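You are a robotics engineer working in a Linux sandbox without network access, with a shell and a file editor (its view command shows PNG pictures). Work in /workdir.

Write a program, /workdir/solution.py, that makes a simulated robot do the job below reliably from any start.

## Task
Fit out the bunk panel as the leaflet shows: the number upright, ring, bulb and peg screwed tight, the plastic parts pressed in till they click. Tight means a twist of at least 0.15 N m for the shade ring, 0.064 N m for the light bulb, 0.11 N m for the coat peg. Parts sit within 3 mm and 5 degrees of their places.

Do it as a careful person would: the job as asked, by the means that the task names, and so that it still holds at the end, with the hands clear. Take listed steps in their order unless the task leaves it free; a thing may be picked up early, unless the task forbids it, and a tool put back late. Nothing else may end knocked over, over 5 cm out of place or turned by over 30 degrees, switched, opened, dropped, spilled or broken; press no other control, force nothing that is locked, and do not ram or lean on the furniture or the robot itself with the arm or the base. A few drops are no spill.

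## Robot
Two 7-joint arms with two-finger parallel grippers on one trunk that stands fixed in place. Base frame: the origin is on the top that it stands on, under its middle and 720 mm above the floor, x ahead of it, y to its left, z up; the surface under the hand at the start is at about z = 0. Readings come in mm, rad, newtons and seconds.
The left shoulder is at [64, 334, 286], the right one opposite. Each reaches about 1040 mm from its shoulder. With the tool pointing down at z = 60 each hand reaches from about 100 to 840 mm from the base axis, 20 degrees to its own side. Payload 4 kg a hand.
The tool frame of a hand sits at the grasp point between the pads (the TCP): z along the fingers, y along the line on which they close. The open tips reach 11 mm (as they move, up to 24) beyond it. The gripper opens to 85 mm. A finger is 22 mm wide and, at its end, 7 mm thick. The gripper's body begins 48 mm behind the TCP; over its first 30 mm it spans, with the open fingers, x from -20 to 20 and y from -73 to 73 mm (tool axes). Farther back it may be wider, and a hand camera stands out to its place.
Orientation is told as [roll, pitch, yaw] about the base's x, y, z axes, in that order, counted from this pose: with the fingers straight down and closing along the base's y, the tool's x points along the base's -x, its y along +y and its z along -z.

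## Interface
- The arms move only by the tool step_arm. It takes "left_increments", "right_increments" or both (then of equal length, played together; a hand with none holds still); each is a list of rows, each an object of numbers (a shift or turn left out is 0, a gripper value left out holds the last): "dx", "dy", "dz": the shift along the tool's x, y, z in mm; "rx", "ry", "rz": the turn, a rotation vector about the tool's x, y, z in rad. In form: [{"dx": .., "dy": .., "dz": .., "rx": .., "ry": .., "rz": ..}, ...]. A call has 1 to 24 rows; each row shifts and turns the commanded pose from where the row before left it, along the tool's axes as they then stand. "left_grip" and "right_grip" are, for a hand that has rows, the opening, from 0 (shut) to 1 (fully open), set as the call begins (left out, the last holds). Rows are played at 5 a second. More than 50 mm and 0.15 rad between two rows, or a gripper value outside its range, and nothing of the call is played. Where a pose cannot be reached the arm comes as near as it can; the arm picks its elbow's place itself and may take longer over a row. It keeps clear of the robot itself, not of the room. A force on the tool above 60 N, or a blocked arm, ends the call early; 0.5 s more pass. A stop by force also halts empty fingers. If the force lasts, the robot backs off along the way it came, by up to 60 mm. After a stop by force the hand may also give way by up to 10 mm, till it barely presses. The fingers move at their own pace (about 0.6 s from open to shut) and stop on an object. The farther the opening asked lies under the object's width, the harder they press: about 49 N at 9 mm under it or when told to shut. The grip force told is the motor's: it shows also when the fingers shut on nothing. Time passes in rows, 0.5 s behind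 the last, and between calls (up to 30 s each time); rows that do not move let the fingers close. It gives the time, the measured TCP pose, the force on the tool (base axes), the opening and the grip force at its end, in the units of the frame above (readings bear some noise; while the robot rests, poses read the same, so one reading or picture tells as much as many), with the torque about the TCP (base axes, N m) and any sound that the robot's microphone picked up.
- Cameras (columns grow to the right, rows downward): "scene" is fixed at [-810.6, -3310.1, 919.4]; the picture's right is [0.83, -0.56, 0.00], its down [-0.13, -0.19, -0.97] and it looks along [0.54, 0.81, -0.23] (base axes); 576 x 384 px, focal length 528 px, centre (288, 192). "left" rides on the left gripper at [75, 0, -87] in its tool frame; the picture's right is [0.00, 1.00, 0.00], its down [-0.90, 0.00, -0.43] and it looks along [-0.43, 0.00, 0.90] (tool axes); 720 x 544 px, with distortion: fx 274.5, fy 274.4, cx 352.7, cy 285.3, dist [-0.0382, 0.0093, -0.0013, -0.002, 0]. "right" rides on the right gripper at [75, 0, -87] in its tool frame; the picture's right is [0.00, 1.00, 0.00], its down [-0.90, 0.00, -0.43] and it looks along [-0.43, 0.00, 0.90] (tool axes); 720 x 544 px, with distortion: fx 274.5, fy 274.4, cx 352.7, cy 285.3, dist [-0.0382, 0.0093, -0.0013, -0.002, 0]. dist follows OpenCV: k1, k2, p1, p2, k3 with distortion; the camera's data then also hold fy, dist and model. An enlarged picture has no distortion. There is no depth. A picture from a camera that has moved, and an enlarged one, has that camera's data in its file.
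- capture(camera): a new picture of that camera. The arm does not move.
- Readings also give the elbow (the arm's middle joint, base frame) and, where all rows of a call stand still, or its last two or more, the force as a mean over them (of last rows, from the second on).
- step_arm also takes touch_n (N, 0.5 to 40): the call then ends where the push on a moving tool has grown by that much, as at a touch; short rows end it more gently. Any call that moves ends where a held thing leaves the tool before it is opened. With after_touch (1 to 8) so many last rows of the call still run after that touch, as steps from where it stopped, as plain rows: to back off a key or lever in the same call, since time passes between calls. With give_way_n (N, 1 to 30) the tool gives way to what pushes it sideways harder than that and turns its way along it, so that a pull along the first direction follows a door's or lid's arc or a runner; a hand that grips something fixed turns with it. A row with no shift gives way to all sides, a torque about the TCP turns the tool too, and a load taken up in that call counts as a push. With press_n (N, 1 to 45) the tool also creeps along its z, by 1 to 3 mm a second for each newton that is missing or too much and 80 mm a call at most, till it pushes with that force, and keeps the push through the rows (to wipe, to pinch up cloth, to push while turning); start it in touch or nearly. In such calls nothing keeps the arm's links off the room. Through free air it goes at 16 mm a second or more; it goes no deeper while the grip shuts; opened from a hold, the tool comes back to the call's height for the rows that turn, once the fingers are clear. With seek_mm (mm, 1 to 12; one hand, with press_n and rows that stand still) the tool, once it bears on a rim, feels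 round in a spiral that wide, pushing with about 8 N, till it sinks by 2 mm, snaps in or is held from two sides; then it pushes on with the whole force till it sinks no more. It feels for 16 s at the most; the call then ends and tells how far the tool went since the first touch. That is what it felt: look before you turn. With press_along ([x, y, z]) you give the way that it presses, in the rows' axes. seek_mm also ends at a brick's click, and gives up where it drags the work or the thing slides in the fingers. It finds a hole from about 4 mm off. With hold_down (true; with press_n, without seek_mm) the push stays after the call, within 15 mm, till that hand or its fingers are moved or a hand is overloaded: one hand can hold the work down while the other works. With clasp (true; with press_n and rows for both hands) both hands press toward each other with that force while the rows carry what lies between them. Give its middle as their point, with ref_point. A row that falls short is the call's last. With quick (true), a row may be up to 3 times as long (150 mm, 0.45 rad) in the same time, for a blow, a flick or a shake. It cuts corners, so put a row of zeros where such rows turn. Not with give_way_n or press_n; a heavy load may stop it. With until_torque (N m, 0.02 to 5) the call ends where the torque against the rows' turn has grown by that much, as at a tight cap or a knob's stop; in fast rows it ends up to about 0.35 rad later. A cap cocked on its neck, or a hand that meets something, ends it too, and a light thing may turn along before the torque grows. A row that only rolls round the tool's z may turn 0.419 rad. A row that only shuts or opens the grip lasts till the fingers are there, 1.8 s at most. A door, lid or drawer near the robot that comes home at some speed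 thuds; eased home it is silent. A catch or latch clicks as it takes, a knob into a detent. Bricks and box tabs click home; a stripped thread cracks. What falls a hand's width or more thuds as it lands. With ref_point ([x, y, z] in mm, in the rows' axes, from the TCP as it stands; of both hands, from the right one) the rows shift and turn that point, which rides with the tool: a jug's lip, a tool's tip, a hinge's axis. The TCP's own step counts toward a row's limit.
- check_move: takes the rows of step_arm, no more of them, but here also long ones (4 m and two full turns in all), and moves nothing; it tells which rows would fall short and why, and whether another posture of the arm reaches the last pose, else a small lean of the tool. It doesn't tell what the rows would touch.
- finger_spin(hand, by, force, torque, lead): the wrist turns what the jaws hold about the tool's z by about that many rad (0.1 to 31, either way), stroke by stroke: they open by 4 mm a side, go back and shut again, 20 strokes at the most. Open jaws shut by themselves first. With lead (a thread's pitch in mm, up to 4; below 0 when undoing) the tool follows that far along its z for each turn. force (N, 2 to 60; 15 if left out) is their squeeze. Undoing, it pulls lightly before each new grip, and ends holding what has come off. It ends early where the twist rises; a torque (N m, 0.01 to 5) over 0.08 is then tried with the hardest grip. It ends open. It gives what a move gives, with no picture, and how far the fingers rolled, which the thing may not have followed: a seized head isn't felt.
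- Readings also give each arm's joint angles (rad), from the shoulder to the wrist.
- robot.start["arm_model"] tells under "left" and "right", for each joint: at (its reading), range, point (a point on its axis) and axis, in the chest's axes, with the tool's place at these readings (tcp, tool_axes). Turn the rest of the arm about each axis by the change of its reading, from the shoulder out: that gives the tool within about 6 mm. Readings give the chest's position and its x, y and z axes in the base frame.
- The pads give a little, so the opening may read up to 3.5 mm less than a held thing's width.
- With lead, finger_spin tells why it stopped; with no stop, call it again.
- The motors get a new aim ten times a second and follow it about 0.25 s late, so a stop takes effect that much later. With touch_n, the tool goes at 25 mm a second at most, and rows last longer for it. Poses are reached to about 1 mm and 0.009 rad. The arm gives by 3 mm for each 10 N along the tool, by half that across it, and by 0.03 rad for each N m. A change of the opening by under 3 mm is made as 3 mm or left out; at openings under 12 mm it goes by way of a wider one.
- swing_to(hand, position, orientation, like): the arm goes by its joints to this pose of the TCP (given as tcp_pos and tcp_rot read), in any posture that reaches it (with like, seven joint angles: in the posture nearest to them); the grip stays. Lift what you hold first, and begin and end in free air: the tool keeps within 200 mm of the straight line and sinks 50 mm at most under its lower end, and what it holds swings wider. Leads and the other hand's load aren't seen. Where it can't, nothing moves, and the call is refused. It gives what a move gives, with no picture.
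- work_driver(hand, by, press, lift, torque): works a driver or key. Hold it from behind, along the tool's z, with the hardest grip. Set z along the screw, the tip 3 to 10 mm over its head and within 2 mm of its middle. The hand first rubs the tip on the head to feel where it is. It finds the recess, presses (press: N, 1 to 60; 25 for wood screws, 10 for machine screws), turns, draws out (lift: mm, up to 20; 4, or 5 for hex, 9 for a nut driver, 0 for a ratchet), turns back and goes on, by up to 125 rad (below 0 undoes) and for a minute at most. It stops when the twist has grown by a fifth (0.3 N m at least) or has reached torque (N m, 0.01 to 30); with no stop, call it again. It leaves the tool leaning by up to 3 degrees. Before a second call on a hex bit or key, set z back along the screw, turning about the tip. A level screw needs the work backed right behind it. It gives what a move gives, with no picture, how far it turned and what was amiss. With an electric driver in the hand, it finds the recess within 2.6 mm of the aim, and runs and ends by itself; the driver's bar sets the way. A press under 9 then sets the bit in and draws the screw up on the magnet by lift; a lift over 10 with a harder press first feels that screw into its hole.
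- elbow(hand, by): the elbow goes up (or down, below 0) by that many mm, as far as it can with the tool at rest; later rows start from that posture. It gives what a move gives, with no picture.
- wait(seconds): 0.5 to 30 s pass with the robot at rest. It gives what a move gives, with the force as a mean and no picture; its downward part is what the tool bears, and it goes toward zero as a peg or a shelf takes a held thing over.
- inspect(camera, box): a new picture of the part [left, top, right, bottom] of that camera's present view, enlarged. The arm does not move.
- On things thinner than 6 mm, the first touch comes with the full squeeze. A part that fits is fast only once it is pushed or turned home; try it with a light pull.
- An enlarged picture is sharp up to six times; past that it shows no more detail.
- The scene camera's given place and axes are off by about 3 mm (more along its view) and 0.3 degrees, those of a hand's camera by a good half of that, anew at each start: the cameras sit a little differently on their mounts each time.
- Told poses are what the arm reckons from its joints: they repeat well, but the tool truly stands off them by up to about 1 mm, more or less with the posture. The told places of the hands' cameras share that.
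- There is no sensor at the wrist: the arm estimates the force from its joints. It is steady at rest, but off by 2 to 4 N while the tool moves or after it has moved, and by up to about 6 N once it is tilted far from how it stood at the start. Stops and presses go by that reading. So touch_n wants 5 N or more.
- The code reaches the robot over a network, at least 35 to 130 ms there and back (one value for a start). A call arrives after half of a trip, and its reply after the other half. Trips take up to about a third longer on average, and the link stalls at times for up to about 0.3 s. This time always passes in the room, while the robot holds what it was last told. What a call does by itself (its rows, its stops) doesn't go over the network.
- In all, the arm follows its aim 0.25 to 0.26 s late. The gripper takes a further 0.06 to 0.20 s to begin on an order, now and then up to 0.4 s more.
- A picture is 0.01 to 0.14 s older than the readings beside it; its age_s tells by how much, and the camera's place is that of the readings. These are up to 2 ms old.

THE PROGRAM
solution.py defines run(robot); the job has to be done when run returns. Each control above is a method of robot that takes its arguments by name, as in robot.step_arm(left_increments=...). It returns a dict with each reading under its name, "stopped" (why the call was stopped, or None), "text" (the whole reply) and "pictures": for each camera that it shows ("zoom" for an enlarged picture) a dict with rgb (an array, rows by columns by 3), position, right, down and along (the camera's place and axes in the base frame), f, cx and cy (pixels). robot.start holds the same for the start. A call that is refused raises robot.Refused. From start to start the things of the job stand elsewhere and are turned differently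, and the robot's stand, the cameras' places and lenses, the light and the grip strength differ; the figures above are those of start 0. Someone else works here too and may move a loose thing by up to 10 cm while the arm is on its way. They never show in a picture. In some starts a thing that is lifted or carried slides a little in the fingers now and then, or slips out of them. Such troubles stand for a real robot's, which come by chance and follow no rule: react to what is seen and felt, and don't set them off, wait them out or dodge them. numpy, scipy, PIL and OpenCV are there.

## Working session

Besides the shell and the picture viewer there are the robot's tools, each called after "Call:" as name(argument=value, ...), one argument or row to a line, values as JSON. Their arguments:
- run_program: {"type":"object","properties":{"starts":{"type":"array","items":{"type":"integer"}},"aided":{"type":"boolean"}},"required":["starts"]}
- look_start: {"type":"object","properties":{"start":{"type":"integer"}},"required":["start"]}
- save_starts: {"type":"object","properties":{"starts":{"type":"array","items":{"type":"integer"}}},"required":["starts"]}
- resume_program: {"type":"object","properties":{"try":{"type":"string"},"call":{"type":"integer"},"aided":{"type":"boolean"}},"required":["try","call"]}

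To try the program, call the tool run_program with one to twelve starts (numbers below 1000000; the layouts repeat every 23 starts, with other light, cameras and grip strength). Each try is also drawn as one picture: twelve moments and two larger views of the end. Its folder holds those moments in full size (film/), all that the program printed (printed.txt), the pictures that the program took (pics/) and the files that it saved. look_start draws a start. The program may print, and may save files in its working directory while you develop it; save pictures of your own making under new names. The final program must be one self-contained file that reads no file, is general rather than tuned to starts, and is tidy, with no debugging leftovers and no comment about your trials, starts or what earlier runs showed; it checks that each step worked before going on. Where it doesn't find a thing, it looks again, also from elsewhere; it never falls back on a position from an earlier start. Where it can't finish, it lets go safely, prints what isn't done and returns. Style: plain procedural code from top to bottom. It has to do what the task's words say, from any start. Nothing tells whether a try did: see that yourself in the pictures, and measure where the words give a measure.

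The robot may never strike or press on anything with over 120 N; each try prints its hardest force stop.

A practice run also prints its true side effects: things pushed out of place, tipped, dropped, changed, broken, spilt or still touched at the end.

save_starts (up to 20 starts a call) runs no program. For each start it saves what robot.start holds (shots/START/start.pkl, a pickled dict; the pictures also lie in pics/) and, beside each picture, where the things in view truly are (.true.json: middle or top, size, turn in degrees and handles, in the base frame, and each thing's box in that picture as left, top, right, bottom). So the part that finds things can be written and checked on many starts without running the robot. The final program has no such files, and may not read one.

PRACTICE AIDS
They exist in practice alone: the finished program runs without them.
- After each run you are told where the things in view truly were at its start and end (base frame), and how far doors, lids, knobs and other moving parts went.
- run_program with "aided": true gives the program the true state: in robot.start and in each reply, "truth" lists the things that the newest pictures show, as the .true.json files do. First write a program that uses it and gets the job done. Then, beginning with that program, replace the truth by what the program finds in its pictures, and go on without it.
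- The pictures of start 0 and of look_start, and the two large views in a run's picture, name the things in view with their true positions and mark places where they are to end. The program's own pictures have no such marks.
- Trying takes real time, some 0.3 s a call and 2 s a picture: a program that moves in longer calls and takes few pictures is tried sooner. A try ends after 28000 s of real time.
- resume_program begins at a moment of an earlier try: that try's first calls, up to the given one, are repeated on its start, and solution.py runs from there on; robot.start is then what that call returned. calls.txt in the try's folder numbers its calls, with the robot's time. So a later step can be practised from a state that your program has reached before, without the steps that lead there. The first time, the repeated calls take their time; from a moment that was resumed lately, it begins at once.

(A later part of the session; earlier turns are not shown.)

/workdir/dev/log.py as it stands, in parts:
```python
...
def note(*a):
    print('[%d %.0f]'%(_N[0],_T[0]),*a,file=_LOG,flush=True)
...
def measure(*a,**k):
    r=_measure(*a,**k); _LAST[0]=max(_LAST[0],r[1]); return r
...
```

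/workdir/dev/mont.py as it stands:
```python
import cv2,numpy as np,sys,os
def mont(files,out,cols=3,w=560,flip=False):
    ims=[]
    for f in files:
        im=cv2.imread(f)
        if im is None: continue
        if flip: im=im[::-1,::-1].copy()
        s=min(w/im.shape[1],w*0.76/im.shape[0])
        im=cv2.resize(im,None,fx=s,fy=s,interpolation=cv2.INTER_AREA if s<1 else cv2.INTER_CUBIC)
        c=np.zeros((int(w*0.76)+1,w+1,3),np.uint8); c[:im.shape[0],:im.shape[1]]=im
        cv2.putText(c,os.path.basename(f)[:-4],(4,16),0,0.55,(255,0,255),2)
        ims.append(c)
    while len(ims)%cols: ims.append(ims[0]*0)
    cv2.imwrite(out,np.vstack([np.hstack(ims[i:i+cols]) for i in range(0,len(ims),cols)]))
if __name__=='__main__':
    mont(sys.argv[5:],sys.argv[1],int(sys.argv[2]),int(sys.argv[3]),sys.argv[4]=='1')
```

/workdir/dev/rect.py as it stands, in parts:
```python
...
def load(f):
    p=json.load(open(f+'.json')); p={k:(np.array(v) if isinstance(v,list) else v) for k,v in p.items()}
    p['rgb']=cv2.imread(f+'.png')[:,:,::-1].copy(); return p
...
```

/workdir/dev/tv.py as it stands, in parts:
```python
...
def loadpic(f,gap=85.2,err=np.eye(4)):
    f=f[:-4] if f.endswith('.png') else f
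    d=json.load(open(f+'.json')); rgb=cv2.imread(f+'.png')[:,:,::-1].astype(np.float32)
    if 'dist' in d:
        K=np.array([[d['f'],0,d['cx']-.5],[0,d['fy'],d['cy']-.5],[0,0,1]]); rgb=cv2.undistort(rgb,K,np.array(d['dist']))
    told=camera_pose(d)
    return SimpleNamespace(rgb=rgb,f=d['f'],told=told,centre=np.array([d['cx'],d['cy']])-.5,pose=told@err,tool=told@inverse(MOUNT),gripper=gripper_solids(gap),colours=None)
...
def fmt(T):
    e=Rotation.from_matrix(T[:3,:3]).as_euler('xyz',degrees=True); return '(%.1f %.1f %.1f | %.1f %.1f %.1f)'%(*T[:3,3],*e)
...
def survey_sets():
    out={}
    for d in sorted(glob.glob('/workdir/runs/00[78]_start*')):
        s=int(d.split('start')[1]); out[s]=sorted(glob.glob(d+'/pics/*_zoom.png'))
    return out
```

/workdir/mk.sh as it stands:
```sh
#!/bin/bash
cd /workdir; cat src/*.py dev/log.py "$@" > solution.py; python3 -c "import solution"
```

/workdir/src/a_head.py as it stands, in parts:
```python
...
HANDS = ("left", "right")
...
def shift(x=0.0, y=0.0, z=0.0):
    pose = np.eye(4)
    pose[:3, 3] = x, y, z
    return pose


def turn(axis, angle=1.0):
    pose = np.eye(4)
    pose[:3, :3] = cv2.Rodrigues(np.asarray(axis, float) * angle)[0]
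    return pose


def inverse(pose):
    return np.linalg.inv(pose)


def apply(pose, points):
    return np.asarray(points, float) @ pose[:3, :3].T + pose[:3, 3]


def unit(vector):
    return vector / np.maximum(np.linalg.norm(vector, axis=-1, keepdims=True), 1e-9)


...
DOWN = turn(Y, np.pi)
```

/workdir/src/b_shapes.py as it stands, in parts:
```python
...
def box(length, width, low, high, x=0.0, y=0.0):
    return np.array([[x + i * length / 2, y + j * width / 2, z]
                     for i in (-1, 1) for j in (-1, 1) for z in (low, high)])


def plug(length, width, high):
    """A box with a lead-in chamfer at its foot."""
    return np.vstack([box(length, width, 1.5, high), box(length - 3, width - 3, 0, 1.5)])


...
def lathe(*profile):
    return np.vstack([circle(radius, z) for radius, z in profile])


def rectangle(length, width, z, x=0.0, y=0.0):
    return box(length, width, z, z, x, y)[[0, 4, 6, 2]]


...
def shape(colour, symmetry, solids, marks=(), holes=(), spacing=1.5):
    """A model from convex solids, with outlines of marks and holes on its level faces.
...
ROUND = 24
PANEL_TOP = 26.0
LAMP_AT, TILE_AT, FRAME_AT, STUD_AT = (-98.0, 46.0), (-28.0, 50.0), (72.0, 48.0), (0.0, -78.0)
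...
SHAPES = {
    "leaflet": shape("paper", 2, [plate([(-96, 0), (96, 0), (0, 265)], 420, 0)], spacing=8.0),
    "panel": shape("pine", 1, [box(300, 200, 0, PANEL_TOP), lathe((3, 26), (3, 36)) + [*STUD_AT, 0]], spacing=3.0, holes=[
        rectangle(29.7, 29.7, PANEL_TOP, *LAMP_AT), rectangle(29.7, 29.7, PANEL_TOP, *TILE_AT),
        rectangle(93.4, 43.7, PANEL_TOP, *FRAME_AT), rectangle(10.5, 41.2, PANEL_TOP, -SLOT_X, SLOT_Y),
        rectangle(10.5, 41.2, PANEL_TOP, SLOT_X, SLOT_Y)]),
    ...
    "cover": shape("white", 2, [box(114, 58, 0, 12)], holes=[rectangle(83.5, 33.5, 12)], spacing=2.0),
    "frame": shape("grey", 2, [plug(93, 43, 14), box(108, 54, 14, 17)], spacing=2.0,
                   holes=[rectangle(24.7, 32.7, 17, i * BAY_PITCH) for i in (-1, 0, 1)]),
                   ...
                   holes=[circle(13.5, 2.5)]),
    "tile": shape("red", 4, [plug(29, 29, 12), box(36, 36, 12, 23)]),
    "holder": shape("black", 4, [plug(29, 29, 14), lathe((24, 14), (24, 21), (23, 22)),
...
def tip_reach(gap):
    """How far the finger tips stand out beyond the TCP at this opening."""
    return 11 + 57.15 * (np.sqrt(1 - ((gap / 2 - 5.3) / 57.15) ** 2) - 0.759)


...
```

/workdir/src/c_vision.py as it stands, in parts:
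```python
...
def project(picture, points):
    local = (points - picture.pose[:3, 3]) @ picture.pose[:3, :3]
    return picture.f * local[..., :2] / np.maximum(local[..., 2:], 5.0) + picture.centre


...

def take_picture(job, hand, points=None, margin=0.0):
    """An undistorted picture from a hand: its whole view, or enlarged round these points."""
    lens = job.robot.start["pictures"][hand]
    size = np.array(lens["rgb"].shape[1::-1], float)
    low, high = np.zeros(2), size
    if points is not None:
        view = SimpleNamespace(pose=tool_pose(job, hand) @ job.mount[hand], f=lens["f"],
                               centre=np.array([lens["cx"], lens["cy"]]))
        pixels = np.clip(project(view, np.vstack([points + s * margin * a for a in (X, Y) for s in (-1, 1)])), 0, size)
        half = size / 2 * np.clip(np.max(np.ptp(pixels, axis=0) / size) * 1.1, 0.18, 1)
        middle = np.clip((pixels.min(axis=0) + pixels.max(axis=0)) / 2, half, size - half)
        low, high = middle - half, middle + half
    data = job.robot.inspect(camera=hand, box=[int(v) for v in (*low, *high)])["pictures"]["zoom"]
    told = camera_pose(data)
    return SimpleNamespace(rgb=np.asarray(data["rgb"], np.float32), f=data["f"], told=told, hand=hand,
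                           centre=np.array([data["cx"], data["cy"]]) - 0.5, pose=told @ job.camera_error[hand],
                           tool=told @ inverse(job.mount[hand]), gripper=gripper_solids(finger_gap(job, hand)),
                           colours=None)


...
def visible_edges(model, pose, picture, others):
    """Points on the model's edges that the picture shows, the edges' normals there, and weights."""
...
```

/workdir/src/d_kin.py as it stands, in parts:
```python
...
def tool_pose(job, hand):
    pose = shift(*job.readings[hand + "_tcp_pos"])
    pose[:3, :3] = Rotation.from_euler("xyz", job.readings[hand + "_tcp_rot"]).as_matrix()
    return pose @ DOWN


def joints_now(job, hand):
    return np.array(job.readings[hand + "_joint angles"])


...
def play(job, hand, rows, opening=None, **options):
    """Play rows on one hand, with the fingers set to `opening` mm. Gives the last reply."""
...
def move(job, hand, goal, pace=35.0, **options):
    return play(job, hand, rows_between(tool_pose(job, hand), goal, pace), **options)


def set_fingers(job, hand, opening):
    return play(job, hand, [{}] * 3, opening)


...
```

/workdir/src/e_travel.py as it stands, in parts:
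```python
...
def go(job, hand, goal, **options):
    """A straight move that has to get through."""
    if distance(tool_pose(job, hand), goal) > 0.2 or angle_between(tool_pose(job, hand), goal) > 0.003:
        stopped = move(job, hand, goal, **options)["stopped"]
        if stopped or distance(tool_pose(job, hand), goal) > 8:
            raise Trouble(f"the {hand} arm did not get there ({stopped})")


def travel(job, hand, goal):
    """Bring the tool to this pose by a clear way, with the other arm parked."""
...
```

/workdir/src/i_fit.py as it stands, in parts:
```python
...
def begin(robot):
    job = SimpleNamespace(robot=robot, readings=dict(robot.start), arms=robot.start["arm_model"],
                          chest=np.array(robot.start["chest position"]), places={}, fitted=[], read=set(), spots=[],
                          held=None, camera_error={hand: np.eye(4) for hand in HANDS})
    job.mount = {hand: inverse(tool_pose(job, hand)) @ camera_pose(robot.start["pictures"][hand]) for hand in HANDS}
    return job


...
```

```bash
cd /workdir; grep -v '^\[[0-9 ]*\]     \.' runs/009_start0/log.txt | cut -c1-260 | head -60; echo; grep -v '^\[[0-9 ]*\]     \.' runs/009_start3/log.txt | cut -c1-300 | grep -v '^   [a-z]' | head -70; ls runs/009_start3/*.jpg runs/009_start0/*.jpg
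```

```text
[40 95] first_look 
   leaflet (620.6 -170.9 -0.6 | 0.1 0.1 -88.2)
   panel (342.7 -208.6 0.0 | 0.0 0.0 -91.8)
   block (192.3 106.2 1.9 | -0.2 0.1 -70.9)
   ledge (239.9 122.8 5.9 | 0.2 0.2 -70.9)
   left bracket (129.1 158.6 5.2 | -0.2 -0.0 -71.8)
   right bracket (155.8 83.0 4.7 | -0.2 0.1 -71.2)
   cover (128.5 -549.2 1.5 | 0.0 0.1 -76.9)
   frame (294.4 -552.9 1.3 | 0.0 -0.0 176.9)
   shade (545.6 -604.6 -0.3 | 0.0 0.0 -0.4)
   tile (301.2 -416.5 1.3 | -0.1 0.0 76.2)
   holder (497.3 -503.5 2.2 | 0.0 -0.0 23.4)
   orange module (314.6 -691.3 11.8 | 57.2 90.0 28.5)
   blue module (406.5 -680.0 12.0 | -94.6 90.0 2.4)
   black module (163.8 -384.7 13.1 | 122.0 89.9 12.0)
   stand (375.5 -407.6 0.4 | 0.0 -0.0 -1.7)
   bulb (62.4 -189.6 6.7 | -0.0 71.0 101.6)
   ring (299.1 296.2 0.5 | -0.0 -0.0 28.7)
   peg (428.9 139.3 10.7 | 0.0 81.9 5.2)
{'left': '(-0.1 2.9 0.6 | -0.0 -0.0 0.1)', 'right': '(-0.2 -1.5 -1.4 | 0.0 -0.2 0.2)'} missing [] cpu 25.5
[40 95] ===== holder
[43 126] seen_again holder True agree 0.37 (497.3 -503.5 2.2 | 0.0 -0.0 23.4) -> (484.8 -495.1 10.6 | 53.0 -0.0 62.2) cpu 0.4
[43 126] plan_staging holder right cost 2.2 open 44 lean 8/45 base None from (484.8 -495.1 10.6 | 53.0 -0.0 62.2) to (460.0 -480.0 0.0 | 0.0 0.0 120.0) cpu 0.3
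[45 128] seen_again holder True agree 0.86 (484.8 -495.1 10.6 | 53.0 -0.0 62.2) -> (498.5 -501.7 2.0 | 0.0 0.0 96.4) cpu 0.4
[45 128] plan_staging holder right cost 1.8 open 44 lean 8/45 base None from (498.5 -501.7 2.0 | 53.0 -0.0 62.2) to (460.0 -480.0 0.0 | 0.0 0.0 120.0) cpu 0.3
[47 130] seen_again holder True agree 0.84 (498.5 -501.7 2.0 | 53.0 -0.0 62.2) -> (498.5 -501.9 2.1 | 0.0 0.0 96.2) cpu 0.3
[47 130] approach holder right cost 1.8 open 44 lean 8/45 base None from (498.5 -501.9 2.1 | 53.0 -0.0 62.2) to (460.0 -480.0 0.0 | 0.0 0.0 120.0) cpu 2.0
[48 132]     step_arm r 1 {'right_grip': 0.518} -> [532.9, -520.1, 97.2] F [-0.4, -0.6, 0.3] M [0.12, -0.02, 0.01] gap 44.0 0.0   
[49 135]     step_arm r 12 {'touch_n': 9} -> [525.5, -515.2, 37.8] F [0.6, 2.1, -0.7] M [-0.41, 0.15, 0.19] gap 44.0 0.0   
[50 136]     step_arm r 3 {'right_grip': 0.165} -> [525.6, -515.4, 37.7] F [0.1, -0.3, 0.2] M [-0.14, 0.06, 0.04] gap 13.9 0.0   
[51 137]     step_arm r 3 {'right_grip': 0.518} -> [525.6, -515.4, 37.7] F [0.1, -0.3, 0.2] M [-0.14, 0.04, 0.03] gap 44.0 0.0   
[52 139] Traceback (most recent call last):
  File "solution.py", line 1575, in run
    try: _run(robot)
         ~~~~^^^^^^^
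  File "solution.py", line 1490, in run
    fit(job, name)
    ~~~^^^^^^^^^^^
  File "solution.py", line 1572, in fit
    note('=====',name); _save(job,name); return _fit(job,name)
                                                ~~~~^^^^^^^^^^
  File "solution.py", line 1472, in fit
    take(job, name, plan)
    ~~~~^^^^^^^^^^^^^^^^^
  File "solution.py", line 1327, in take
    raise Trouble(f"the fingers missed the {name}")
<run_path>.Trouble: the fingers missed the holder


[39 92] first_look 
{'left': '(0.8 1.8 -1.7 | 0.0 0.2 -0.1)', 'right': '(1.4 0.7 -3.1 | 0.1 -0.0 -0.0)'} missing [] cpu 37.8
[39 92] ===== holder
[43 133] seen_again holder True agree 0.80 (501.1 -214.2 -0.5 | -0.0 0.0 -14.2) -> (500.6 -215.2 1.6 | 0.0 -0.1 14.2) cpu 0.2
[43 133] approach holder right cost 2.7 open 44 lean 0/0 base panel from (500.6 -215.2 1.6 | -0.0 0.0 -14.2) to (340.9 298.4 12.0 | 0.0 0.0 -0.0) cpu 0.6
[44 135]     step_arm r 1 {'right_grip': 0.518} -> [500.8, -214.5, 112.3] F [0.5, 0.7, 2.5] M [0.05, 0.08, 0.01] gap 44.8 0.0   
[45 138]     step_arm r 13 {'touch_n': 9} -> [500.4, -215.1, 51.7] F [-1.8, 0.6, 2.0] M [0.1, -0.21, 0.06] gap 44.8 0.0   
[46 140]     step_arm r 3 {'right_grip': 0.165} -> [500.1, -214.6, 53.2] F [-1.3, 1.1, 2.7] M [-0.02, -0.22, -0.02] gap 26.0 52.5   
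[51 149] measure_held holder agree 0.73 change in tool (-0.3 -1.0 0.7 | 0.5 0.9 48.8) cpu 0.3
[51 149] measure_base panel agree 0.91 change (-0.0 -0.9 -0.2 | -0.0 -0.0 0.0) cpu 0.0
[53 151] measure_held holder agree 0.66 change in tool (-0.7 0.9 -0.0 | 0.1 -0.2 -3.2) cpu 0.3
[53 151] measure_base panel agree 0.72 change (0.7 -0.3 -0.0 | -0.0 -0.0 -0.0) cpu 0.0
[55 155]     step_arm r 12 {'touch_n': 8} -> [341.2, 298.0, 77.3] F [-1.4, -0.5, 1.3] M [0.13, -0.05, 0.1] gap 26.0 52.0  part(-97.8 46.4 25.4 | 0.2 -0.1 0.0) stopped in row 9 (right hand): the force on the tool changed by as much as was asked; the commanded pose now lies on the row's line, as far a
[56 157]     step_arm r 6 {'press_n': 45} -> [342.8, 301.2, 73.0] F [-4.7, -10.0, 36.3] M [-0.21, 0.03, -0.06] gap 26.0 51.7  part(-101.5 48.3 21.1 | 0.5 0.5 -0.1)  
[57 159]     step_arm r 6 {'press_n': 6} -> [342.0, 299.5, 72.9] F [-0.7, 0.9, 4.9] M [0.3, -0.25, 0.09] gap 26.0 52.0  part(-99.7 47.5 21.0 | 0.5 0.3 0.0)  
[58 161]     step_arm r 3 {'right_grip': 0.412} -> [341.9, 299.3, 72.8] F [-1.0, -0.3, -0.2] M [0.24, -0.06, 0.1] gap 34.8 0.1   
[60 164]     step_arm r 1 {'right_grip': 0.0} -> [340.4, 297.7, 108.4] F [-2.1, -0.2, -1.1] M [0.17, -0.28, 0.01] gap 0.0 41.5   
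[61 165]     step_arm r 3 {'right_grip': 0.0} -> [340.4, 297.7, 108.5] F [-2.1, -0.2, -1.1] M [0.17, -0.27, 0.01] gap 0.0 41.6   
[62 167]     step_arm r 10 {'touch_n': 8} -> [340.9, 297.9, 96.0] F [-0.5, -1.2, -0.4] M [0.24, -0.07, 0.02] gap 0.0 41.8  stopped in row 9 (right hand): the force on the tool changed by as much as was asked; the commanded pose now lies on the row's line, as far along as the tool got {'stopped in ro
[63 169]     step_arm r 6 {'press_n': 45} -> [342.4, 302.5, 96.1] F [-5.2, -11.3, 40.9] M [0.0, -0.1, -0.09] gap 0.0 41.5   
[64 171]     step_arm r 6 {'press_n': 6} -> [342.1, 300.2, 96.1] F [0.1, -0.8, 6.2] M [0.3, -0.14, -0.12] gap 0.0 41.3   
[65 172] ===== shade
[69 181] seen_again shade True agree 0.72 (406.3 -306.2 0.3 | 0.0 0.0 28.8) -> (405.4 -305.2 1.5 | 0.0 -0.0 25.8) cpu 0.1
[69 181] approach shade right cost 3.1 open 76 lean 0/0 base panel from (405.4 -305.2 1.5 | 0.0 -0.0 25.8) to (339.7 297.7 33.7 | 0.1 0.0 75.0) cpu 0.3
[70 182]     step_arm r 1 {'right_grip': 0.899} -> [405.0, -305.0, 84.9] F [-0.6, -1.2, 0.5] M [0.35, -0.02, -0.13] gap 77.2 0.0   
[71 185]     step_arm r 12 {'touch_n': 9} -> [405.7, -305.0, 25.4] F [0.1, 0.3, 1.2] M [0.06, 0.01, 0.19] gap 77.2 0.0   
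[72 187]     step_arm r 3 {'right_grip': 0.546} -> [405.7, -305.1, 25.4] F [-0.3, -0.3, 1.6] M [0.17, 0.04, 0.21] gap 58.4 51.3   
[77 196] measure_held shade agree 0.46 change in tool (1.7 -0.0 4.7 | 0.2 2.6 0.1) cpu 0.0
[77 196] measure_base panel agree 0.90 change (2.0 1.0 -0.1 | 0.0 -0.0 -0.0) cpu 0.0
[79 197] measure_held shade agree 0.47 change in tool (-0.6 -0.4 1.5 | 0.6 0.1 0.0) cpu 0.0
[79 197] measure_base panel agree 0.80 change (0.2 0.0 0.0 | 0.0 -0.0 0.0) cpu 0.0
[81 200]     step_arm r 18 {'touch_n': 8} -> [340.8, 296.6, 92.9] F [0.0, -1.0, 0.6] M [0.35, 0.01, 0.06] gap 58.4 51.3  part(-98.8 45.8 63.2 | 0.0 -0.6 165.1) stopped in row 8 (right hand): the force on the tool changed by as much as was asked; the commanded pose now lies on the row's line, as far 
[82 202]     step_arm r 3 {'right_grip': 0.793} -> [341.1, 296.4, 92.6] F [-0.1, -0.5, -0.6] M [0.15, 0.11, -0.05] gap 68.0 0.0   
[83 203] ===== ring
[89 216] seen_again ring True agree 0.66 (518.1 591.3 0.1 | 0.0 0.0 -17.7) -> (516.2 590.5 1.7 | -0.0 -0.0 -19.1) cpu 0.1
[89 216] approach ring left cost 4.3 open 55 lean 0/0 base panel from (516.2 590.5 1.7 | -0.0 -0.0 -19.1) to (340.7 295.6 36.1 | -0.1 0.0 -45.0) cpu 0.3
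[90 218]     step_arm l 1 {'left_grip': 0.642} -> [516.6, 590.5, 97.7] F [-2.2, 1.4, 0.2] M [-0.06, -0.28, 0.14] gap 54.4 0.1   
[91 221]     step_arm l 12 {'touch_n': 9} -> [516.3, 590.0, 38.8] F [-1.8, -0.6, 0.4] M [0.18, -0.25, 0.22] gap 54.4 0.1   
[92 223]     step_arm l 3 {'left_grip': 0.289} -> [516.3, 590.0, 39.1] F [-1.8, -0.6, 0.9] M [0.17, -0.24, 0.21] gap 35.6 51.4   
[97 230] measure_held ring agree 0.81 change in tool (2.1 0.1 -2.3 | 0.4 1.7 -0.0) cpu 0.0
[97 230] measure_base panel agree 0.78 change (-3.0 0.6 -0.6 | 0.0 -0.0 0.0) cpu 0.0
[99 231] measure_held ring agree 0.80 change in tool (-0.2 0.0 -0.2 | 0.1 -0.0 -0.0) cpu 0.0
[99 231] measure_base panel agree 0.81 change (-0.1 0.0 -0.1 | 0.0 -0.0 0.0) cpu 0.0
[101 232] measure_held ring agree 0.81 change in tool (-0.4 -0.1 -0.9 | 0.9 -0.3 -0.1) cpu 0.0
[101 232] measure_base panel agree 0.83 change (0.1 -0.0 0.3 | -0.0 0.0 -0.0) cpu 0.0
[103 233] measure_held ring agree 0.81 change in tool (0.0 -0.1 -4.5 | -0.6 0.6 0.0) cpu 0.0
[103 233] measure_base panel agree 0.79 change (-0.1 -0.0 0.0 | 0.0 0.0 0.0) cpu 0.0
[103 233] Traceback (most recent call last):
  File "solution.py", line 1575, in run
    try: _run(robot)
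         ~~~~^^^^^^^
  File "solution.py", line 1490, in run
    fit(job, name)
    ~~~^^^^^^^^^^^
  File "solution.py", line 1572, in fit
    note('=====',name); _save(job,name); return _fit(job,name)
                                                ~~~~^^^^^^^^^^
  File "solution.py", line 1474, in fit
    return seat_part(job, plan)
  File "solution.py", line 1450, in seat_part
    goal = line_up(job, "panel", [plan.seat, *seating.poses], seating.entry + 8)
  File "solution.py", line 1390, in line_up
    raise Trouble(f"the {held.name} could not be lined up")
<run_path>.Trouble: the ring could not be lined up

runs/009_start0/o043_seen_holder.jpg
runs/009_start0/o045_seen_holder.jpg
runs/009_start0/o047_seen_holder.jpg
runs/009_start3/o043_seen_holder.jpg
runs/009_start3/o051_held_holder.jpg
runs/009_start3/o053_held_holder.jpg
runs/009_start3/o069_seen_shade.jpg
runs/009_start3/o077_held_shade.jpg
runs/009_start3/o079_held_shade.jpg
runs/009_start3/o089_seen_ring.jpg
runs/009_start3/o097_held_ring.jpg
runs/009_start3/o099_held_ring.jpg
runs/009_start3/o101_held_ring.jpg
runs/009_start3/o103_held_ring.jpg
```

```bash
cd /workdir; python3 dev/mont.py v/a.png 3 600 0 runs/009_start0/o043* runs/009_start0/o045* runs/009_start3/o043* runs/009_start3/o051* runs/009_start3/o053* runs/009_start3/o069* runs/009_start3/o079* runs/009_start3/o097* runs/009_start3/o103*
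```

```text
(no output)
```

View /workdir/v/a.png

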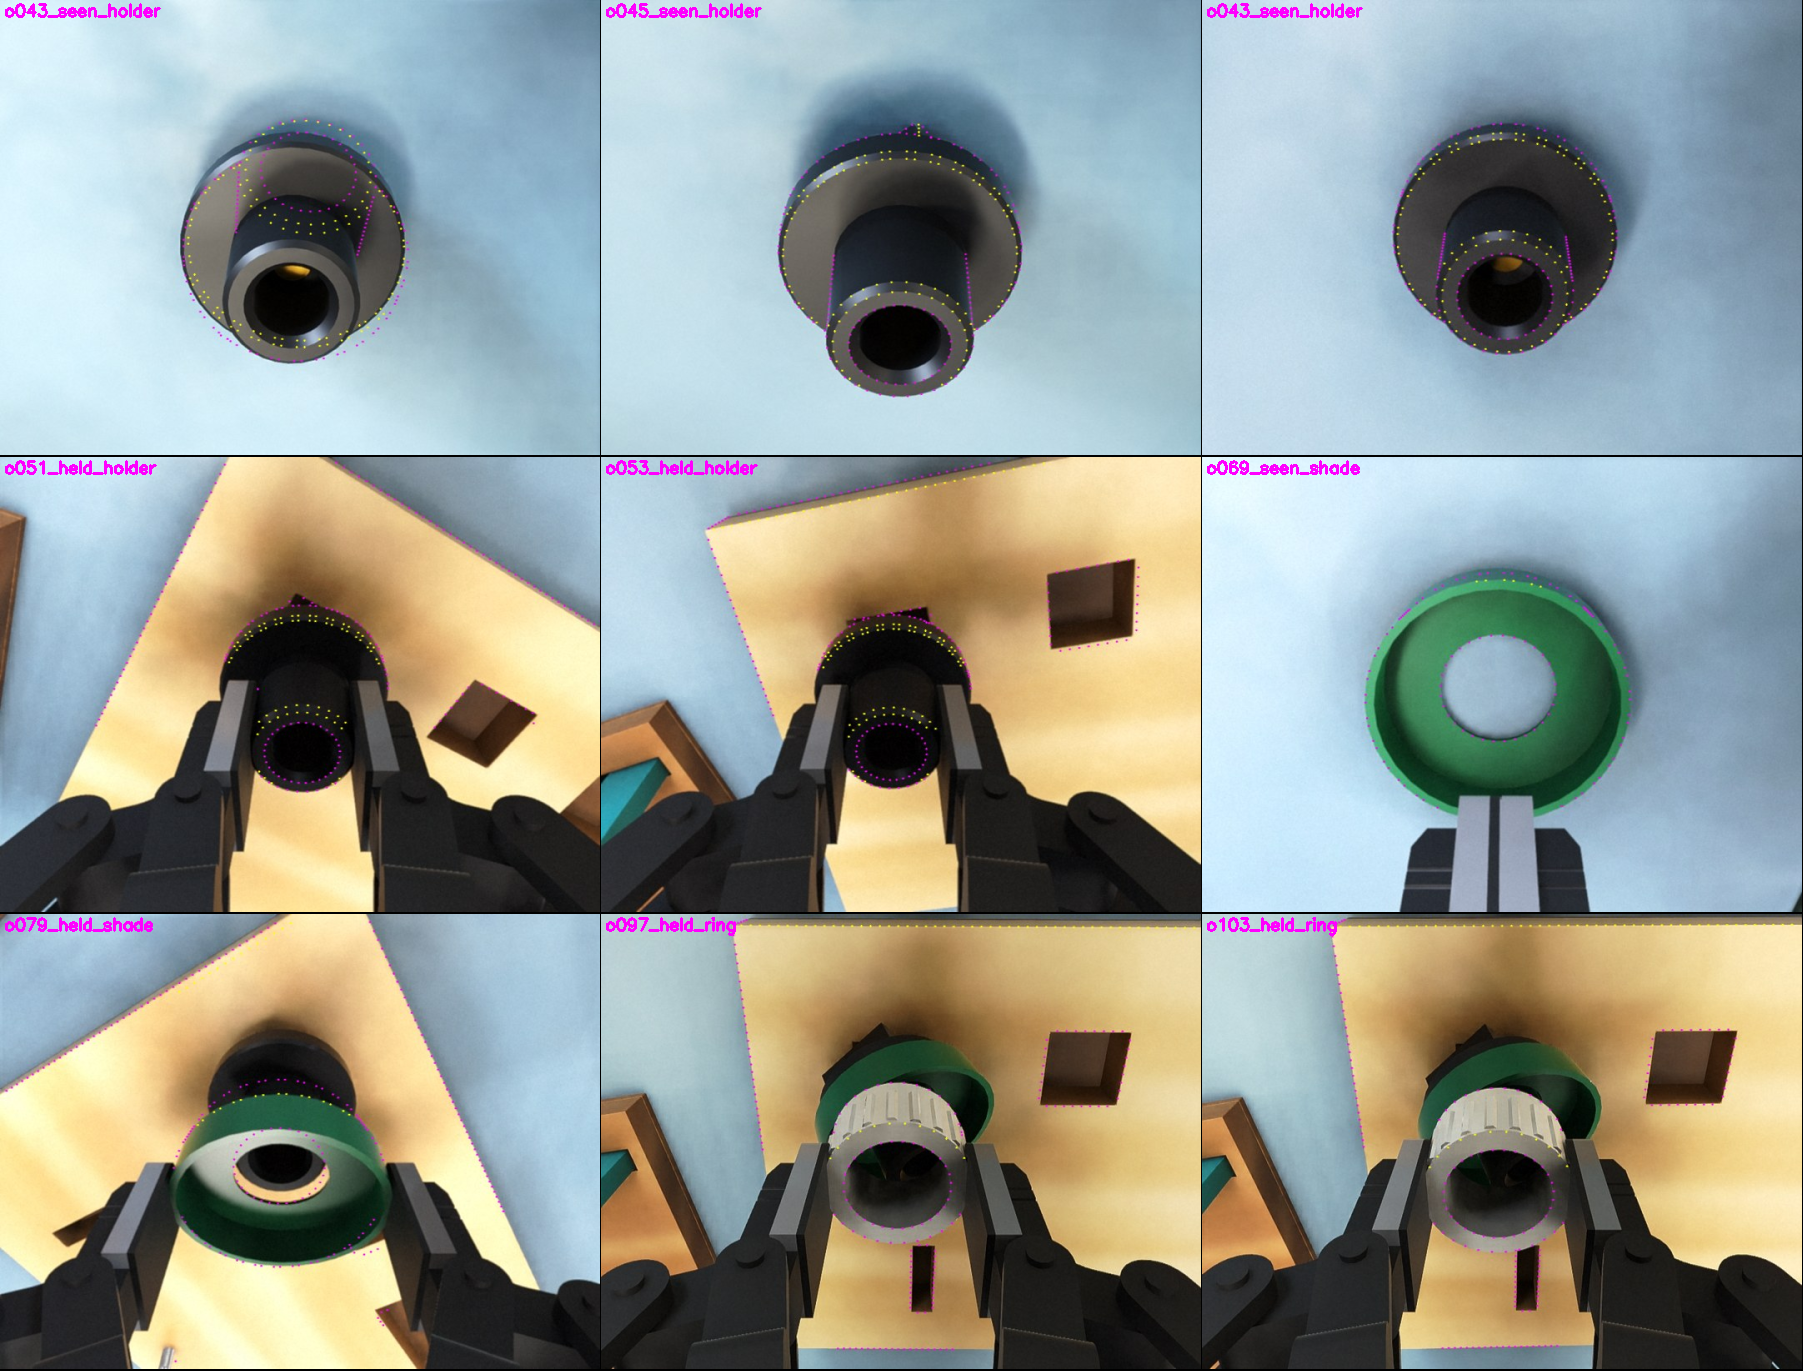

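```bash
cd /workdir; cat > dev/t_geo.py <<'EOF'
exec(open('/workdir/dev/tv.py').read())
np.set_printoptions(precision=2,suppress=True,linewidth=200)
def run_job(d,which=-1):
    return pickle.load(open(sorted(glob.glob(d+'/job_*.pkl'))[which],'rb'))
def pic_hands(d):
    import re
    return {int(m.group(1)):('left' if m.group(2)=='l' else 'right') for m in (re.match(r'\[(\d+) \d+\] +\. picture (.)',l) for l in open(d+'/log.txt')) if m}
if __name__=='__main__':
  outline=shape(None,1,[box(300,200,0,26)],spacing=2.0)
  allr=[]
  for d in sys.argv[1:]:
    J=run_job(d,0); H=pic_hands(d)
    for n,h in list(H.items())[6:10]:
        p=loadpic(d+'/pics/%03d_zoom'%n,err=J['camera_error'][h])
        T,a=measure(outline,J['places']['panel'],[p],np.array([2,2,3,.005,.005,.01]))
        T,a=measure(outline,T,[p],np.array([2,2,3,.005,.005,.01]),reach=2)
        row=[]
        for hole in SHAPES['panel'].holes:
            offs=[]
            for A,B in zip(hole,np.roll(hole,1,axis=0)):
                t=np.linspace(.15,.85,20)[:,None]; pts=A+(B-A)*t; nrm=np.cross(unit(B-A),Z); ax=np.abs(nrm).argmax(); nrm=np.eye(3)[ax]
                o=np.arange(-3,3.01,.1)
                G=pts[:,None]+o[None,:,None]*nrm
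                c=cv2.remap(p.rgb,project(p,apply(T,G)).astype(np.float32),None,cv2.INTER_LINEAR).mean(0).mean(1)
                g=np.abs(c[6:]-c[:-6]); i=g.argmax(); w=np.maximum(g-g[i]*.5,0)*(np.abs(np.arange(len(g))-i)<9)
                offs.append((ax,A[ax]+(w@o[3:-3])/w.sum()))
            xs=sorted(v for a_,v in offs if a_==0); ys=sorted(v for a_,v in offs if a_==1)
            row+=[np.mean(xs),np.mean(ys),np.ptp(xs),np.ptp(ys)]
        allr.append(row); print(d[-8:],n,h[0],'f%.0f'%p.f,fmt(inverse(J['places']['panel'])@T),'%.2f'%a)
  allr=np.array(allr); print(np.median(allr,0).reshape(-1,4)); print(allr.std(0).reshape(-1,4))
EOF
OMP_NUM_THREADS=1 python3 dev/t_geo.py runs/009_start0 runs/009_start3; python3 -c "
import json;d=json.load(open('/workdir/shots/0/pics/000_left.true.json'));print(d.keys())"; python3 dev/mont.py v/a.png 2 720 0 runs/009_start3/pics/0{30,33,36,39}_zoom.png; grep picture runs/009_start3/log.txt | head -10
```

```text
dict_keys(['time_s', 'things'])
[9 25]     . picture l f 264
[12 29]     . picture l f 264
[15 34]     . picture l f 264
[18 40]     . picture r f 264
[21 44]     . picture r f 264
[24 48]     . picture r f 264
[27 59]     . picture l f 421
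[30 70]     . picture l f 416
[36 83]     . picture r f 394
[39 92]     . picture r f 424Traceback (most recent call last):
  File "/workdir/dev/t_geo.py", line 14, in <module>
    p=loadpic(d+'/pics/%03d_zoom'%n,err=J['camera_error'][h])
  File "<string>", line 8, in loadpic
FileNotFoundError: [Errno 2] No such file or directory: 'runs/009_start0/pics/028_zoom.json'
[ WARN:0@0.019] global loadsave.cpp:275 findDecoder imread_('runs/009_start3/pics/033_zoom.png'): can't open/read file: check file path/integrity
[ WARN:0@0.019] global loadsave.cpp:275 findDecoder imread_('runs/009_start3/pics/036_zoom.png'): can't open/read file: check file path/integrity
[ WARN:0@0.019] global loadsave.cpp:275 findDecoder imread_('runs/009_start3/pics/039_zoom.png'): can't open/read file: check file path/integrity
```

```bash
cd /workdir; ls runs/009_start3/pics | grep png | tr '\n' ' '; grep picture runs/009_start3/log.txt | cut -d' ' -f1 | tr '\n' ' '; head -12 runs/009_start3/calls.txt | cut -c1-200; tail -3 runs/009_start3/calls.txt | cut -c1-200
```

```text
000_left.png 000_right.png 000_scene.png 012_zoom.png 015_zoom.png 019_zoom.png 023_zoom.png 026_zoom.png 030_zoom.png 034_zoom.png 038_zoom.png 046_zoom.png 050_zoom.png 056_zoom.png 066_zoom.png 068_zoom.png 087_zoom.png 096_zoom.png 098_zoom.png 110_zoom.png 119_zoom.png 121_zoom.png 123_zoom.png 125_zoom.png [9 [12 [15 [18 [21 [24 [27 [30 [36 [39 [43 [51 [53 [69 [77 [79 [89 [97 [99 [101 [103 1 1.2 s step_arm
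2 6.6 s swing_to
3 7.4 s step_arm
4 8.4 s step_arm
5 18.2 s swing_to
6 19.0 s step_arm
7 24.5 s swing_to
8 25.4 s step_arm
9 25.4 s inspect
10 28.5 s swing_to
11 29.3 s step_arm
12 29.4 s inspect
101 232.4 s inspect
102 233.3 s step_arm
103 233.4 s inspect
```

```bash
cd /workdir; python3 - <<'EOF'
s=open('dev/t_geo.py').read()
s=s.replace("if __name__=='__main__':","""def run_pic(d,n,gap=85.2,J=None):
    H=pic_hands(d); J=J or run_job(d,0); fs=sorted(glob.glob(d+'/pics/*_zoom.png'))
    f=fs[len(fs)-len(H)+list(H).index(n)]; h=H[n]
    p=loadpic(f,gap,J['camera_error'][h]); p.hand=h; p.tool=p.told@inverse(J['mount'][h]); return p
if __name__=='__main__':""",1)
s=s.replace("p=loadpic(d+'/pics/%03d_zoom'%n,err=J['camera_error'][h])","p=run_pic(d,n)")
open('dev/t_geo.py','w').write(s)
EOF
OMP_NUM_THREADS=1 python3 dev/t_geo.py runs/009_start0 runs/009_start3
```

```text
9_start0 28 l f392 (-1.7 0.4 -0.2 | 0.2 0.2 0.2) 0.99
9_start0 31 l f424 (-1.7 0.3 -0.1 | -0.0 0.1 0.2) 0.97
9_start0 37 r f420 (0.1 -0.1 -0.3 | 0.0 -0.1 0.0) 0.96
9_start0 40 r f394 (-0.2 0.0 -0.1 | -0.2 -0.0 0.0) 0.98
9_start3 27 l f421 (-0.1 1.1 -0.2 | 0.1 -0.0 0.1) 0.97
9_start3 30 l f416 (-0.2 0.9 -0.2 | 0.1 0.1 0.1) 0.99
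9_start3 36 r f394 (0.0 0.0 -0.4 | 0.3 0.1 0.0) 0.96
9_start3 39 r f424 (-0.6 -0.3 -0.1 | 0.1 0.1 0.0) 0.97
[[   nan    nan    nan    nan]
 [-27.92  50.05  28.66  28.66]
 [   nan  48.07    nan  42.58]
 [-84.92    nan   9.67    nan]
 [ 84.99    nan   9.61    nan]]
[[ nan  nan  nan  nan]
 [0.2  0.06 0.14 0.16]
 [ nan 0.06  nan 0.14]
 [0.15  nan 0.22  nan]
 [0.15  nan 0.19  nan]]/workdir/dev/t_geo.py:30: RuntimeWarning: invalid value encountered in scalar divide
  offs.append((ax,A[ax]+(w@o[3:-3])/w.sum()))
```

```bash
cd /workdir; sed -i 's/np.median(allr,0)/np.nanmedian(allr,0)/; s/allr.std(0)/np.nanstd(allr,0)/' dev/t_geo.py; OMP_NUM_THREADS=1 python3 dev/t_geo.py runs/009_start0 runs/009_start3 2>/dev/null | tail -10; python3 dev/mont.py v/a.png 2 720 0 runs/009_start3/pics/0{34,38,46,50}_zoom.png
```

```text
[[-98.03  46.07  28.64  28.7 ]
 [-27.92  50.05  28.66  28.66]
 [ 71.97  48.07  92.52  42.58]
 [-84.92 -54.     9.67  40.58]
 [ 84.99 -53.95   9.61  40.64]]
[[0.17 0.07 0.12 0.22]
 [0.2  0.06 0.14 0.16]
 [0.09 0.06 0.22 0.14]
 [0.15 0.09 0.22 0.23]
 [0.15 0.07 0.19 0.21]]
```

View /workdir/v/a.png

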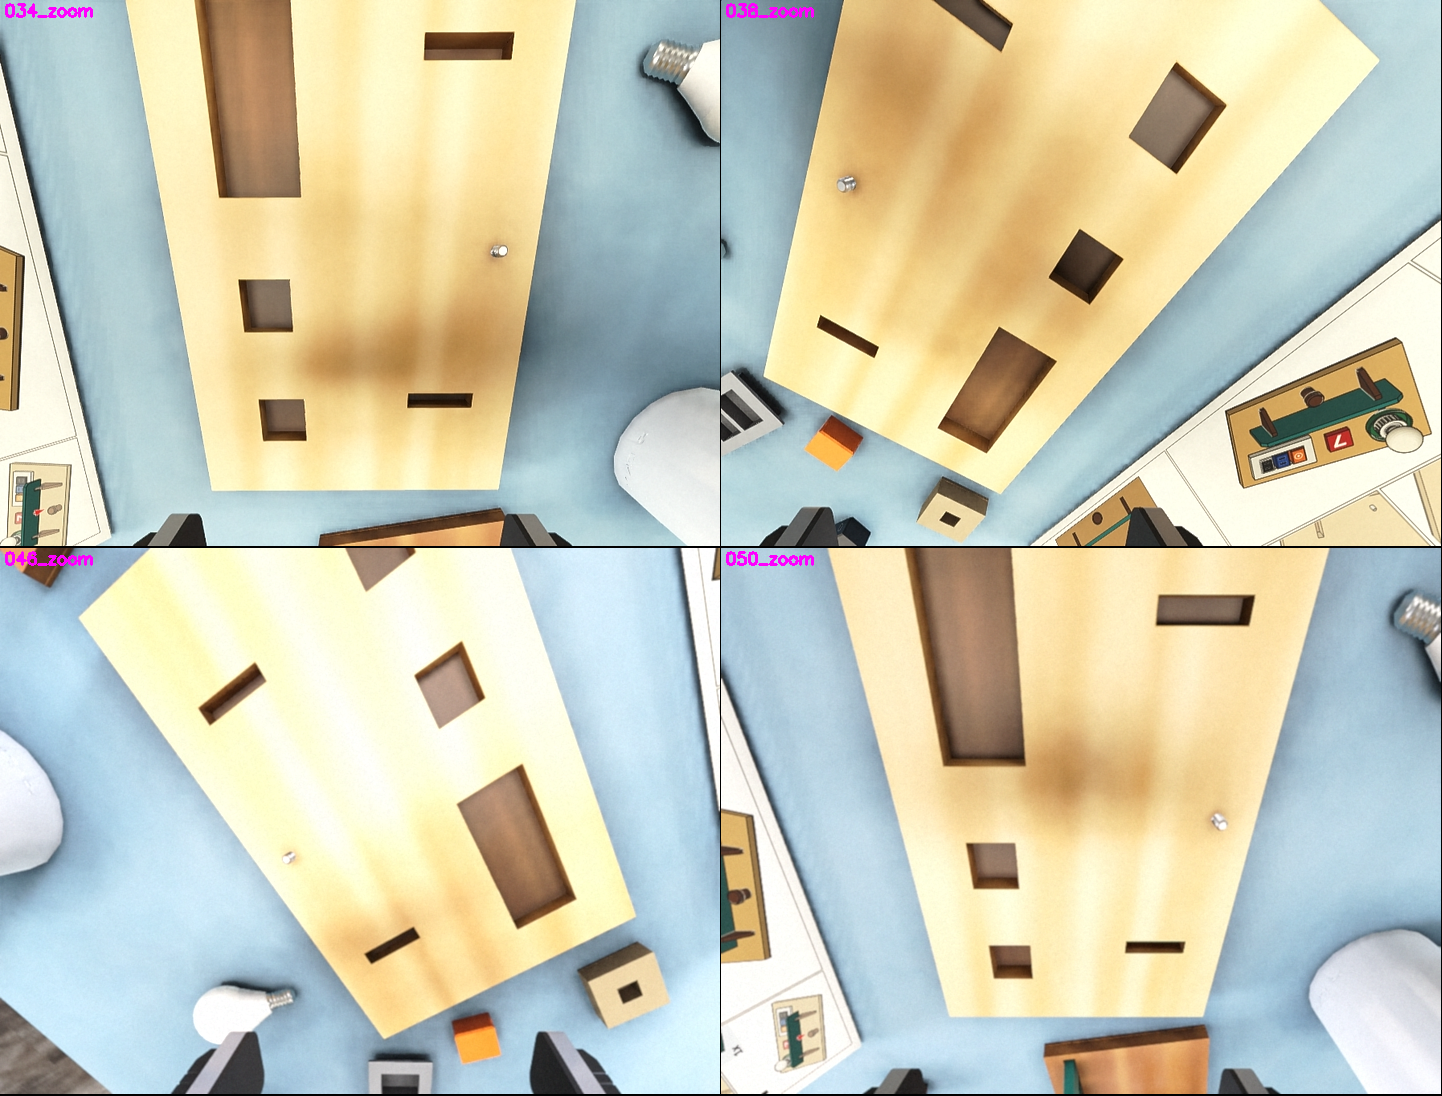

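```bash
cd /workdir; cat > dev/t_thick.py <<'EOF'
exec(open('/workdir/dev/tv.py').read())
sets=survey_sets(); zs=[]
holes=[rectangle(28.6,28.6,26,*LAMP_AT),rectangle(28.6,28.6,26,*TILE_AT),rectangle(92.6,42.6,26,*FRAME_AT),rectangle(9.6,40.6,26,-85,-54),rectangle(9.6,40.6,26,85,-54)]
for th in (22,24,26):
  m=shape(None,1,[box(300,200,26-th,26)],holes=holes,spacing=3.); zs=[];ag=[]
  for s,fs in sets.items():
    pl=pickle.load(open(f'/tmp/found{s}.pkl','rb'))
    for f in fs:
        p=loadpic(f)
        if len(visible_edges(m,pl['panel'],p,[])[0])<330: continue
        T,a=measure(m,pl['panel'],[p],np.array([4,4,4,.01,.01,.01]),reach=6)
        T,a=measure(m,T,[p],np.array([4,4,4,.01,.01,.01]),reach=3)
        zs.append(apply(T,[0,0,26])[2]); ag.append(a)
  print(th,len(zs),np.mean(zs),np.std(zs),np.mean(ag))
EOF
OMP_NUM_THREADS=1 python3 dev/t_thick.py; ls /tmp/found*.pkl | wc -l; ls runs/005_start0 runs/006_start7 | tr '\n' ' '
```

```text
22 68 25.00540967130984 1.942861435597227 0.892812584522791
24 69 24.84083106952428 1.927645408563256 0.8831528779996608
26 69 24.761636662395777 1.9066031427061203 0.8658389039274119
14
runs/005_start0: bracket_0.json bracket_0.png bracket_0_tcp.json bracket_own.json bracket_own.png calls.txt cover_0.json cover_0.png cover_0_tcp.json cover_1.json cover_1.png cover_1_tcp.json cover_own.json cover_own.png film film.png frame_0.json frame_0.png frame_0_tcp.json frame_1.json frame_1.png frame_1_tcp.json frame_2.json frame_2.png frame_2_tcp.json frame_own.json frame_own.png holder_0.json holder_0.png holder_0_tcp.json holder_1.json holder_1.png holder_1_tcp.json holder_own.json holder_own.png ledge_0.json ledge_0.png ledge_0_tcp.json ledge_own.json ledge_own.png peg_0.json peg_0.png peg_0_tcp.json peg_1.json peg_1.png peg_1_tcp.json peg_own.json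 peg_own.png pics printed.txt ring_0.json ring_0.png ring_0_tcp.json ring_1.json ring_1.png ring_1_tcp.json ring_own.json ring_own.png shade_0.json shade_0.png shade_0_tcp.json shade_1.json shade_1.png shade_1_tcp.json shade_own.json shade_own.png solution.py tile_0.json tile_0.png tile_0_tcp.json tile_1.json tile_1.png tile_1_tcp.json tile_own.json tile_own.png  runs/006_start7: br_0.json br_0.png br_0_tcp.json br_1.json br_1.png br_1_tcp.json br_own.json br_own.png br_t.json br_t.png calls.txt film film.png hand_0.json hand_0.png hand_1.json hand_1.png hand_2.json hand_2.png hand_2_tcp.json hand_3.json hand_3.png hand_3_tcp.json pics printed.txt solution.py 
```

```bash
cd /workdir; cat > dev/resume.py <<'EOF'
"""usage: resume.py jobpickle -> prints python source that defines _resumed(robot)"""
import sys,base64,zlib
b=base64.b64encode(zlib.compress(open(sys.argv[1],'rb').read())).decode()
n=int(sys.argv[1].split('job_')[1][:3])
print('''
def _resumed(robot):
    import base64,zlib
    d=_pickle.loads(zlib.decompress(base64.b64decode(%r)))
    _N[0]=%d
    job=SimpleNamespace(**d); job.robot=robot; job.readings=dict(robot.start)
    return job
'''%(b,n))
EOF
python3 - <<'EOF'
s=open('/workdir/src/c_vision.py').read()
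s=s.replace('''    lens = job.robot.start["pictures"][hand]
    size = np.array(lens["rgb"].shape[1::-1], float)
    low, high = np.zeros(2), size
    if points is not None:
        view = SimpleNamespace(pose=tool_pose(job, hand) @ job.mount[hand], f=lens["f"],
                               centre=np.array([lens["cx"], lens["cy"]]))
''','''    lens = job.lenses[hand]
    size = lens.size
    low, high = np.zeros(2), size
    if points is not None:
        view = SimpleNamespace(pose=tool_pose(job, hand) @ job.mount[hand], f=lens.f, centre=lens.centre)
''')
s=s.replace('''def take_picture(''','''def lens_of(data):
    return SimpleNamespace(size=np.array(data["rgb"].shape[1::-1], float), f=data["f"],
                           centre=np.array([data["cx"], data["cy"]]))


def take_picture(''')
open('/workdir/src/c_vision.py','w').write(s)
s=open('/workdir/src/i_fit.py').read()
s=s.replace('''    return job
''','''    job.lenses = {hand: lens_of(robot.start["pictures"][hand]) for hand in HANDS}
    return job
''')
open('/workdir/src/i_fit.py','w').write(s)
s=open('/workdir/src/b_shapes.py').read()
s=s.replace("PANEL_TOP = 26.0","PANEL_TOP = 24.0").replace("lathe((3, 26), (3, 36))","lathe((3, 24), (3, 36))").replace("29.7, 29.7","28.6, 28.6").replace("93.4, 43.7","92.6, 42.6").replace("10.5, 41.2","9.6, 40.6")
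s=s.replace("plug(29, 29","plug(28, 28").replace("plug(93, 43","plug(92, 42")
open('/workdir/src/b_shapes.py','w').write(s)
EOF
python3 dev/resume.py runs/009_start0/job_040_holder.pkl > /tmp/r.py
cat > dev/e7.py <<'EOF'
def _run(robot):
    job=_resumed(robot)
    job.lenses={h:SimpleNamespace(size=np.array([720.,544]),f=274.5,centre=np.array([352.7,285.3])) for h in HANDS}
    P=job.places['panel']
    for hand,pt,yaw in [('right',apply(P,[40,-20,24]),0),('left',apply(P,[40,-20,24]),np.pi/2),('left',np.array([520,330,0.]),0.),('left',np.array([330,450,0.]),-1.)]:
        t=shift(*pt)@shift(z=tip_reach(0))@turn(Z,yaw)@DOWN
        travel(job,hand,shift(z=60)@t); set_fingers(job,hand,0)
        note('-----',hand,pt,np.round(joints_now(job,hand),2).tolist())
        go(job,hand,shift(z=6)@t)
        for i in range(8):
            r=play(job,hand,[{'dz':1.0},{}],0)
            if r[hand+'_wrist_force'][2]>9: break
        for i in range(3): play(job,hand,[{'dz':1.5},{'dz':1.5},{},{}],0)
        note(np.round(joints_now(job,hand),3).tolist(),job.readings[hand+'_tcp_rot'])
        play(job,hand,[{'dz':-3}]*5+[{}],0)
        note(np.round(joints_now(job,hand),3).tolist(),job.readings[hand+'_tcp_rot'])
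        move(job,hand,shift(z=-3)@t,pace=2,touch_n=6)
        play(job,hand,[{}]*6,press_n=45)
        play(job,hand,[{'dz':-3}]*7+[{}],0)
        move(job,hand,shift(z=-3)@t,pace=2,touch_n=6)
        try: play(job,hand,[{}]*10,press_n=45,give_way_n=3)
        except robot.Refused: pass
        note(job.readings[hand+'_tcp_rot'])
        play(job,hand,[{'dz':-3}]*7+[{}],0)
        go(job,hand,shift(z=60)@t)
EOF
./mk.sh /tmp/r.py dev/e7.py
```

```text
(no output)
```

Call:
resume_program(
  try="009_start0",
  call=40,
)

```text
start 0: the program ran to its end; ended at 96 s after 0 calls; force stops 0; side effects: none; picture: runs/010_start0/film.png
truly, at the start (base frame, mm): bunk panel middle [343.0, -208.0, 18.0], turned -92.0 degrees; lamp shade middle [547.0, -604.0, 7.0], turned 98.0 degrees; shelf bracket middle [131.0, 159.0, 40.0], turned -71.0 degrees; shelf bracket middle [157.0, 83.0, 40.0], turned -71.0 degrees; phone ledge middle [239.0, 122.0, 38.0], turned -71.0 degrees; lamp holder middle [499.0, -502.0, 24.0], turned -171.0 degrees; shade ring middle [298.0, 297.0, 11.0], turned -37.0 degrees; light bulb middle [55.0, -154.0, 18.0], turned -164.0 degrees; module frame middle [295.0, -553.0, 9.0], turned -3.0 degrees; touch switch module middle [329.0, -698.0, 12.0], turned -82.0 degrees; wide port module middle [406.0, -665.0, 12.0], turned -70.0 degrees; slim port module middle [159.0, -398.0, 12.0], turned -115.0 degrees; cover plate middle [130.0, -550.0, 6.0], turned 103.0 degrees; bed number tile middle [301.0, -415.0, 12.0], turned -104.0 degrees; coat peg middle [447.0, 141.0, 14.0], turned -174.0 degrees; bulb stand middle [375.0, -407.0, 11.0], turned -90.0 degrees
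truly, at the end (base frame, mm): bunk panel middle [343.0, -208.0, 18.0], turned -92.0 degrees; lamp shade middle [547.0, -604.0, 7.0], turned 98.0 degrees; shelf bracket middle [131.0, 159.0, 40.0], turned -71.0 degrees; shelf bracket middle [157.0, 83.0, 40.0], turned -71.0 degrees; phone ledge middle [239.0, 122.0, 38.0], turned -71.0 degrees; lamp holder middle [499.0, -502.0, 24.0], turned -171.0 degrees; shade ring middle [298.0, 297.0, 11.0], turned -37.0 degrees; light bulb middle [55.0, -154.0, 18.0], turned -164.0 degrees; module frame middle [295.0, -553.0, 9.0], turned -3.0 degrees; touch switch module middle [329.0, -698.0, 12.0], turned -82.0 degrees; wide port module middle [406.0, -665.0, 12.0], turned -70.0 degrees; slim port module middle [159.0, -398.0, 12.0], turned -115.0 degrees; cover plate middle [130.0, -550.0, 6.0], turned 103.0 degrees; bed number tile middle [301.0, -415.0, 12.0], turned -104.0 degrees; coat peg middle [447.0, 141.0, 14.0], turned -174.0 degrees; leaflet middle [618.0, -173.0, 133.0], turned -88.0 degrees
Traceback (most recent call last):
  File "solution.py", line 1580, in run
    try: _run(robot)
         ~~~~^^^^^^^
  File "solution.py", line 1596, in _run
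    travel(job,hand,shift(z=60)@t); set_fingers(job,hand,0)
    ~~~~~~^^^^^^^^^^^^^^^^^^^^^^^^
  File "solution.py", line 819, in travel
    raise Trouble(f"the {hand} arm does not reach")
<run_path>.Trouble: the right arm does not reach
```

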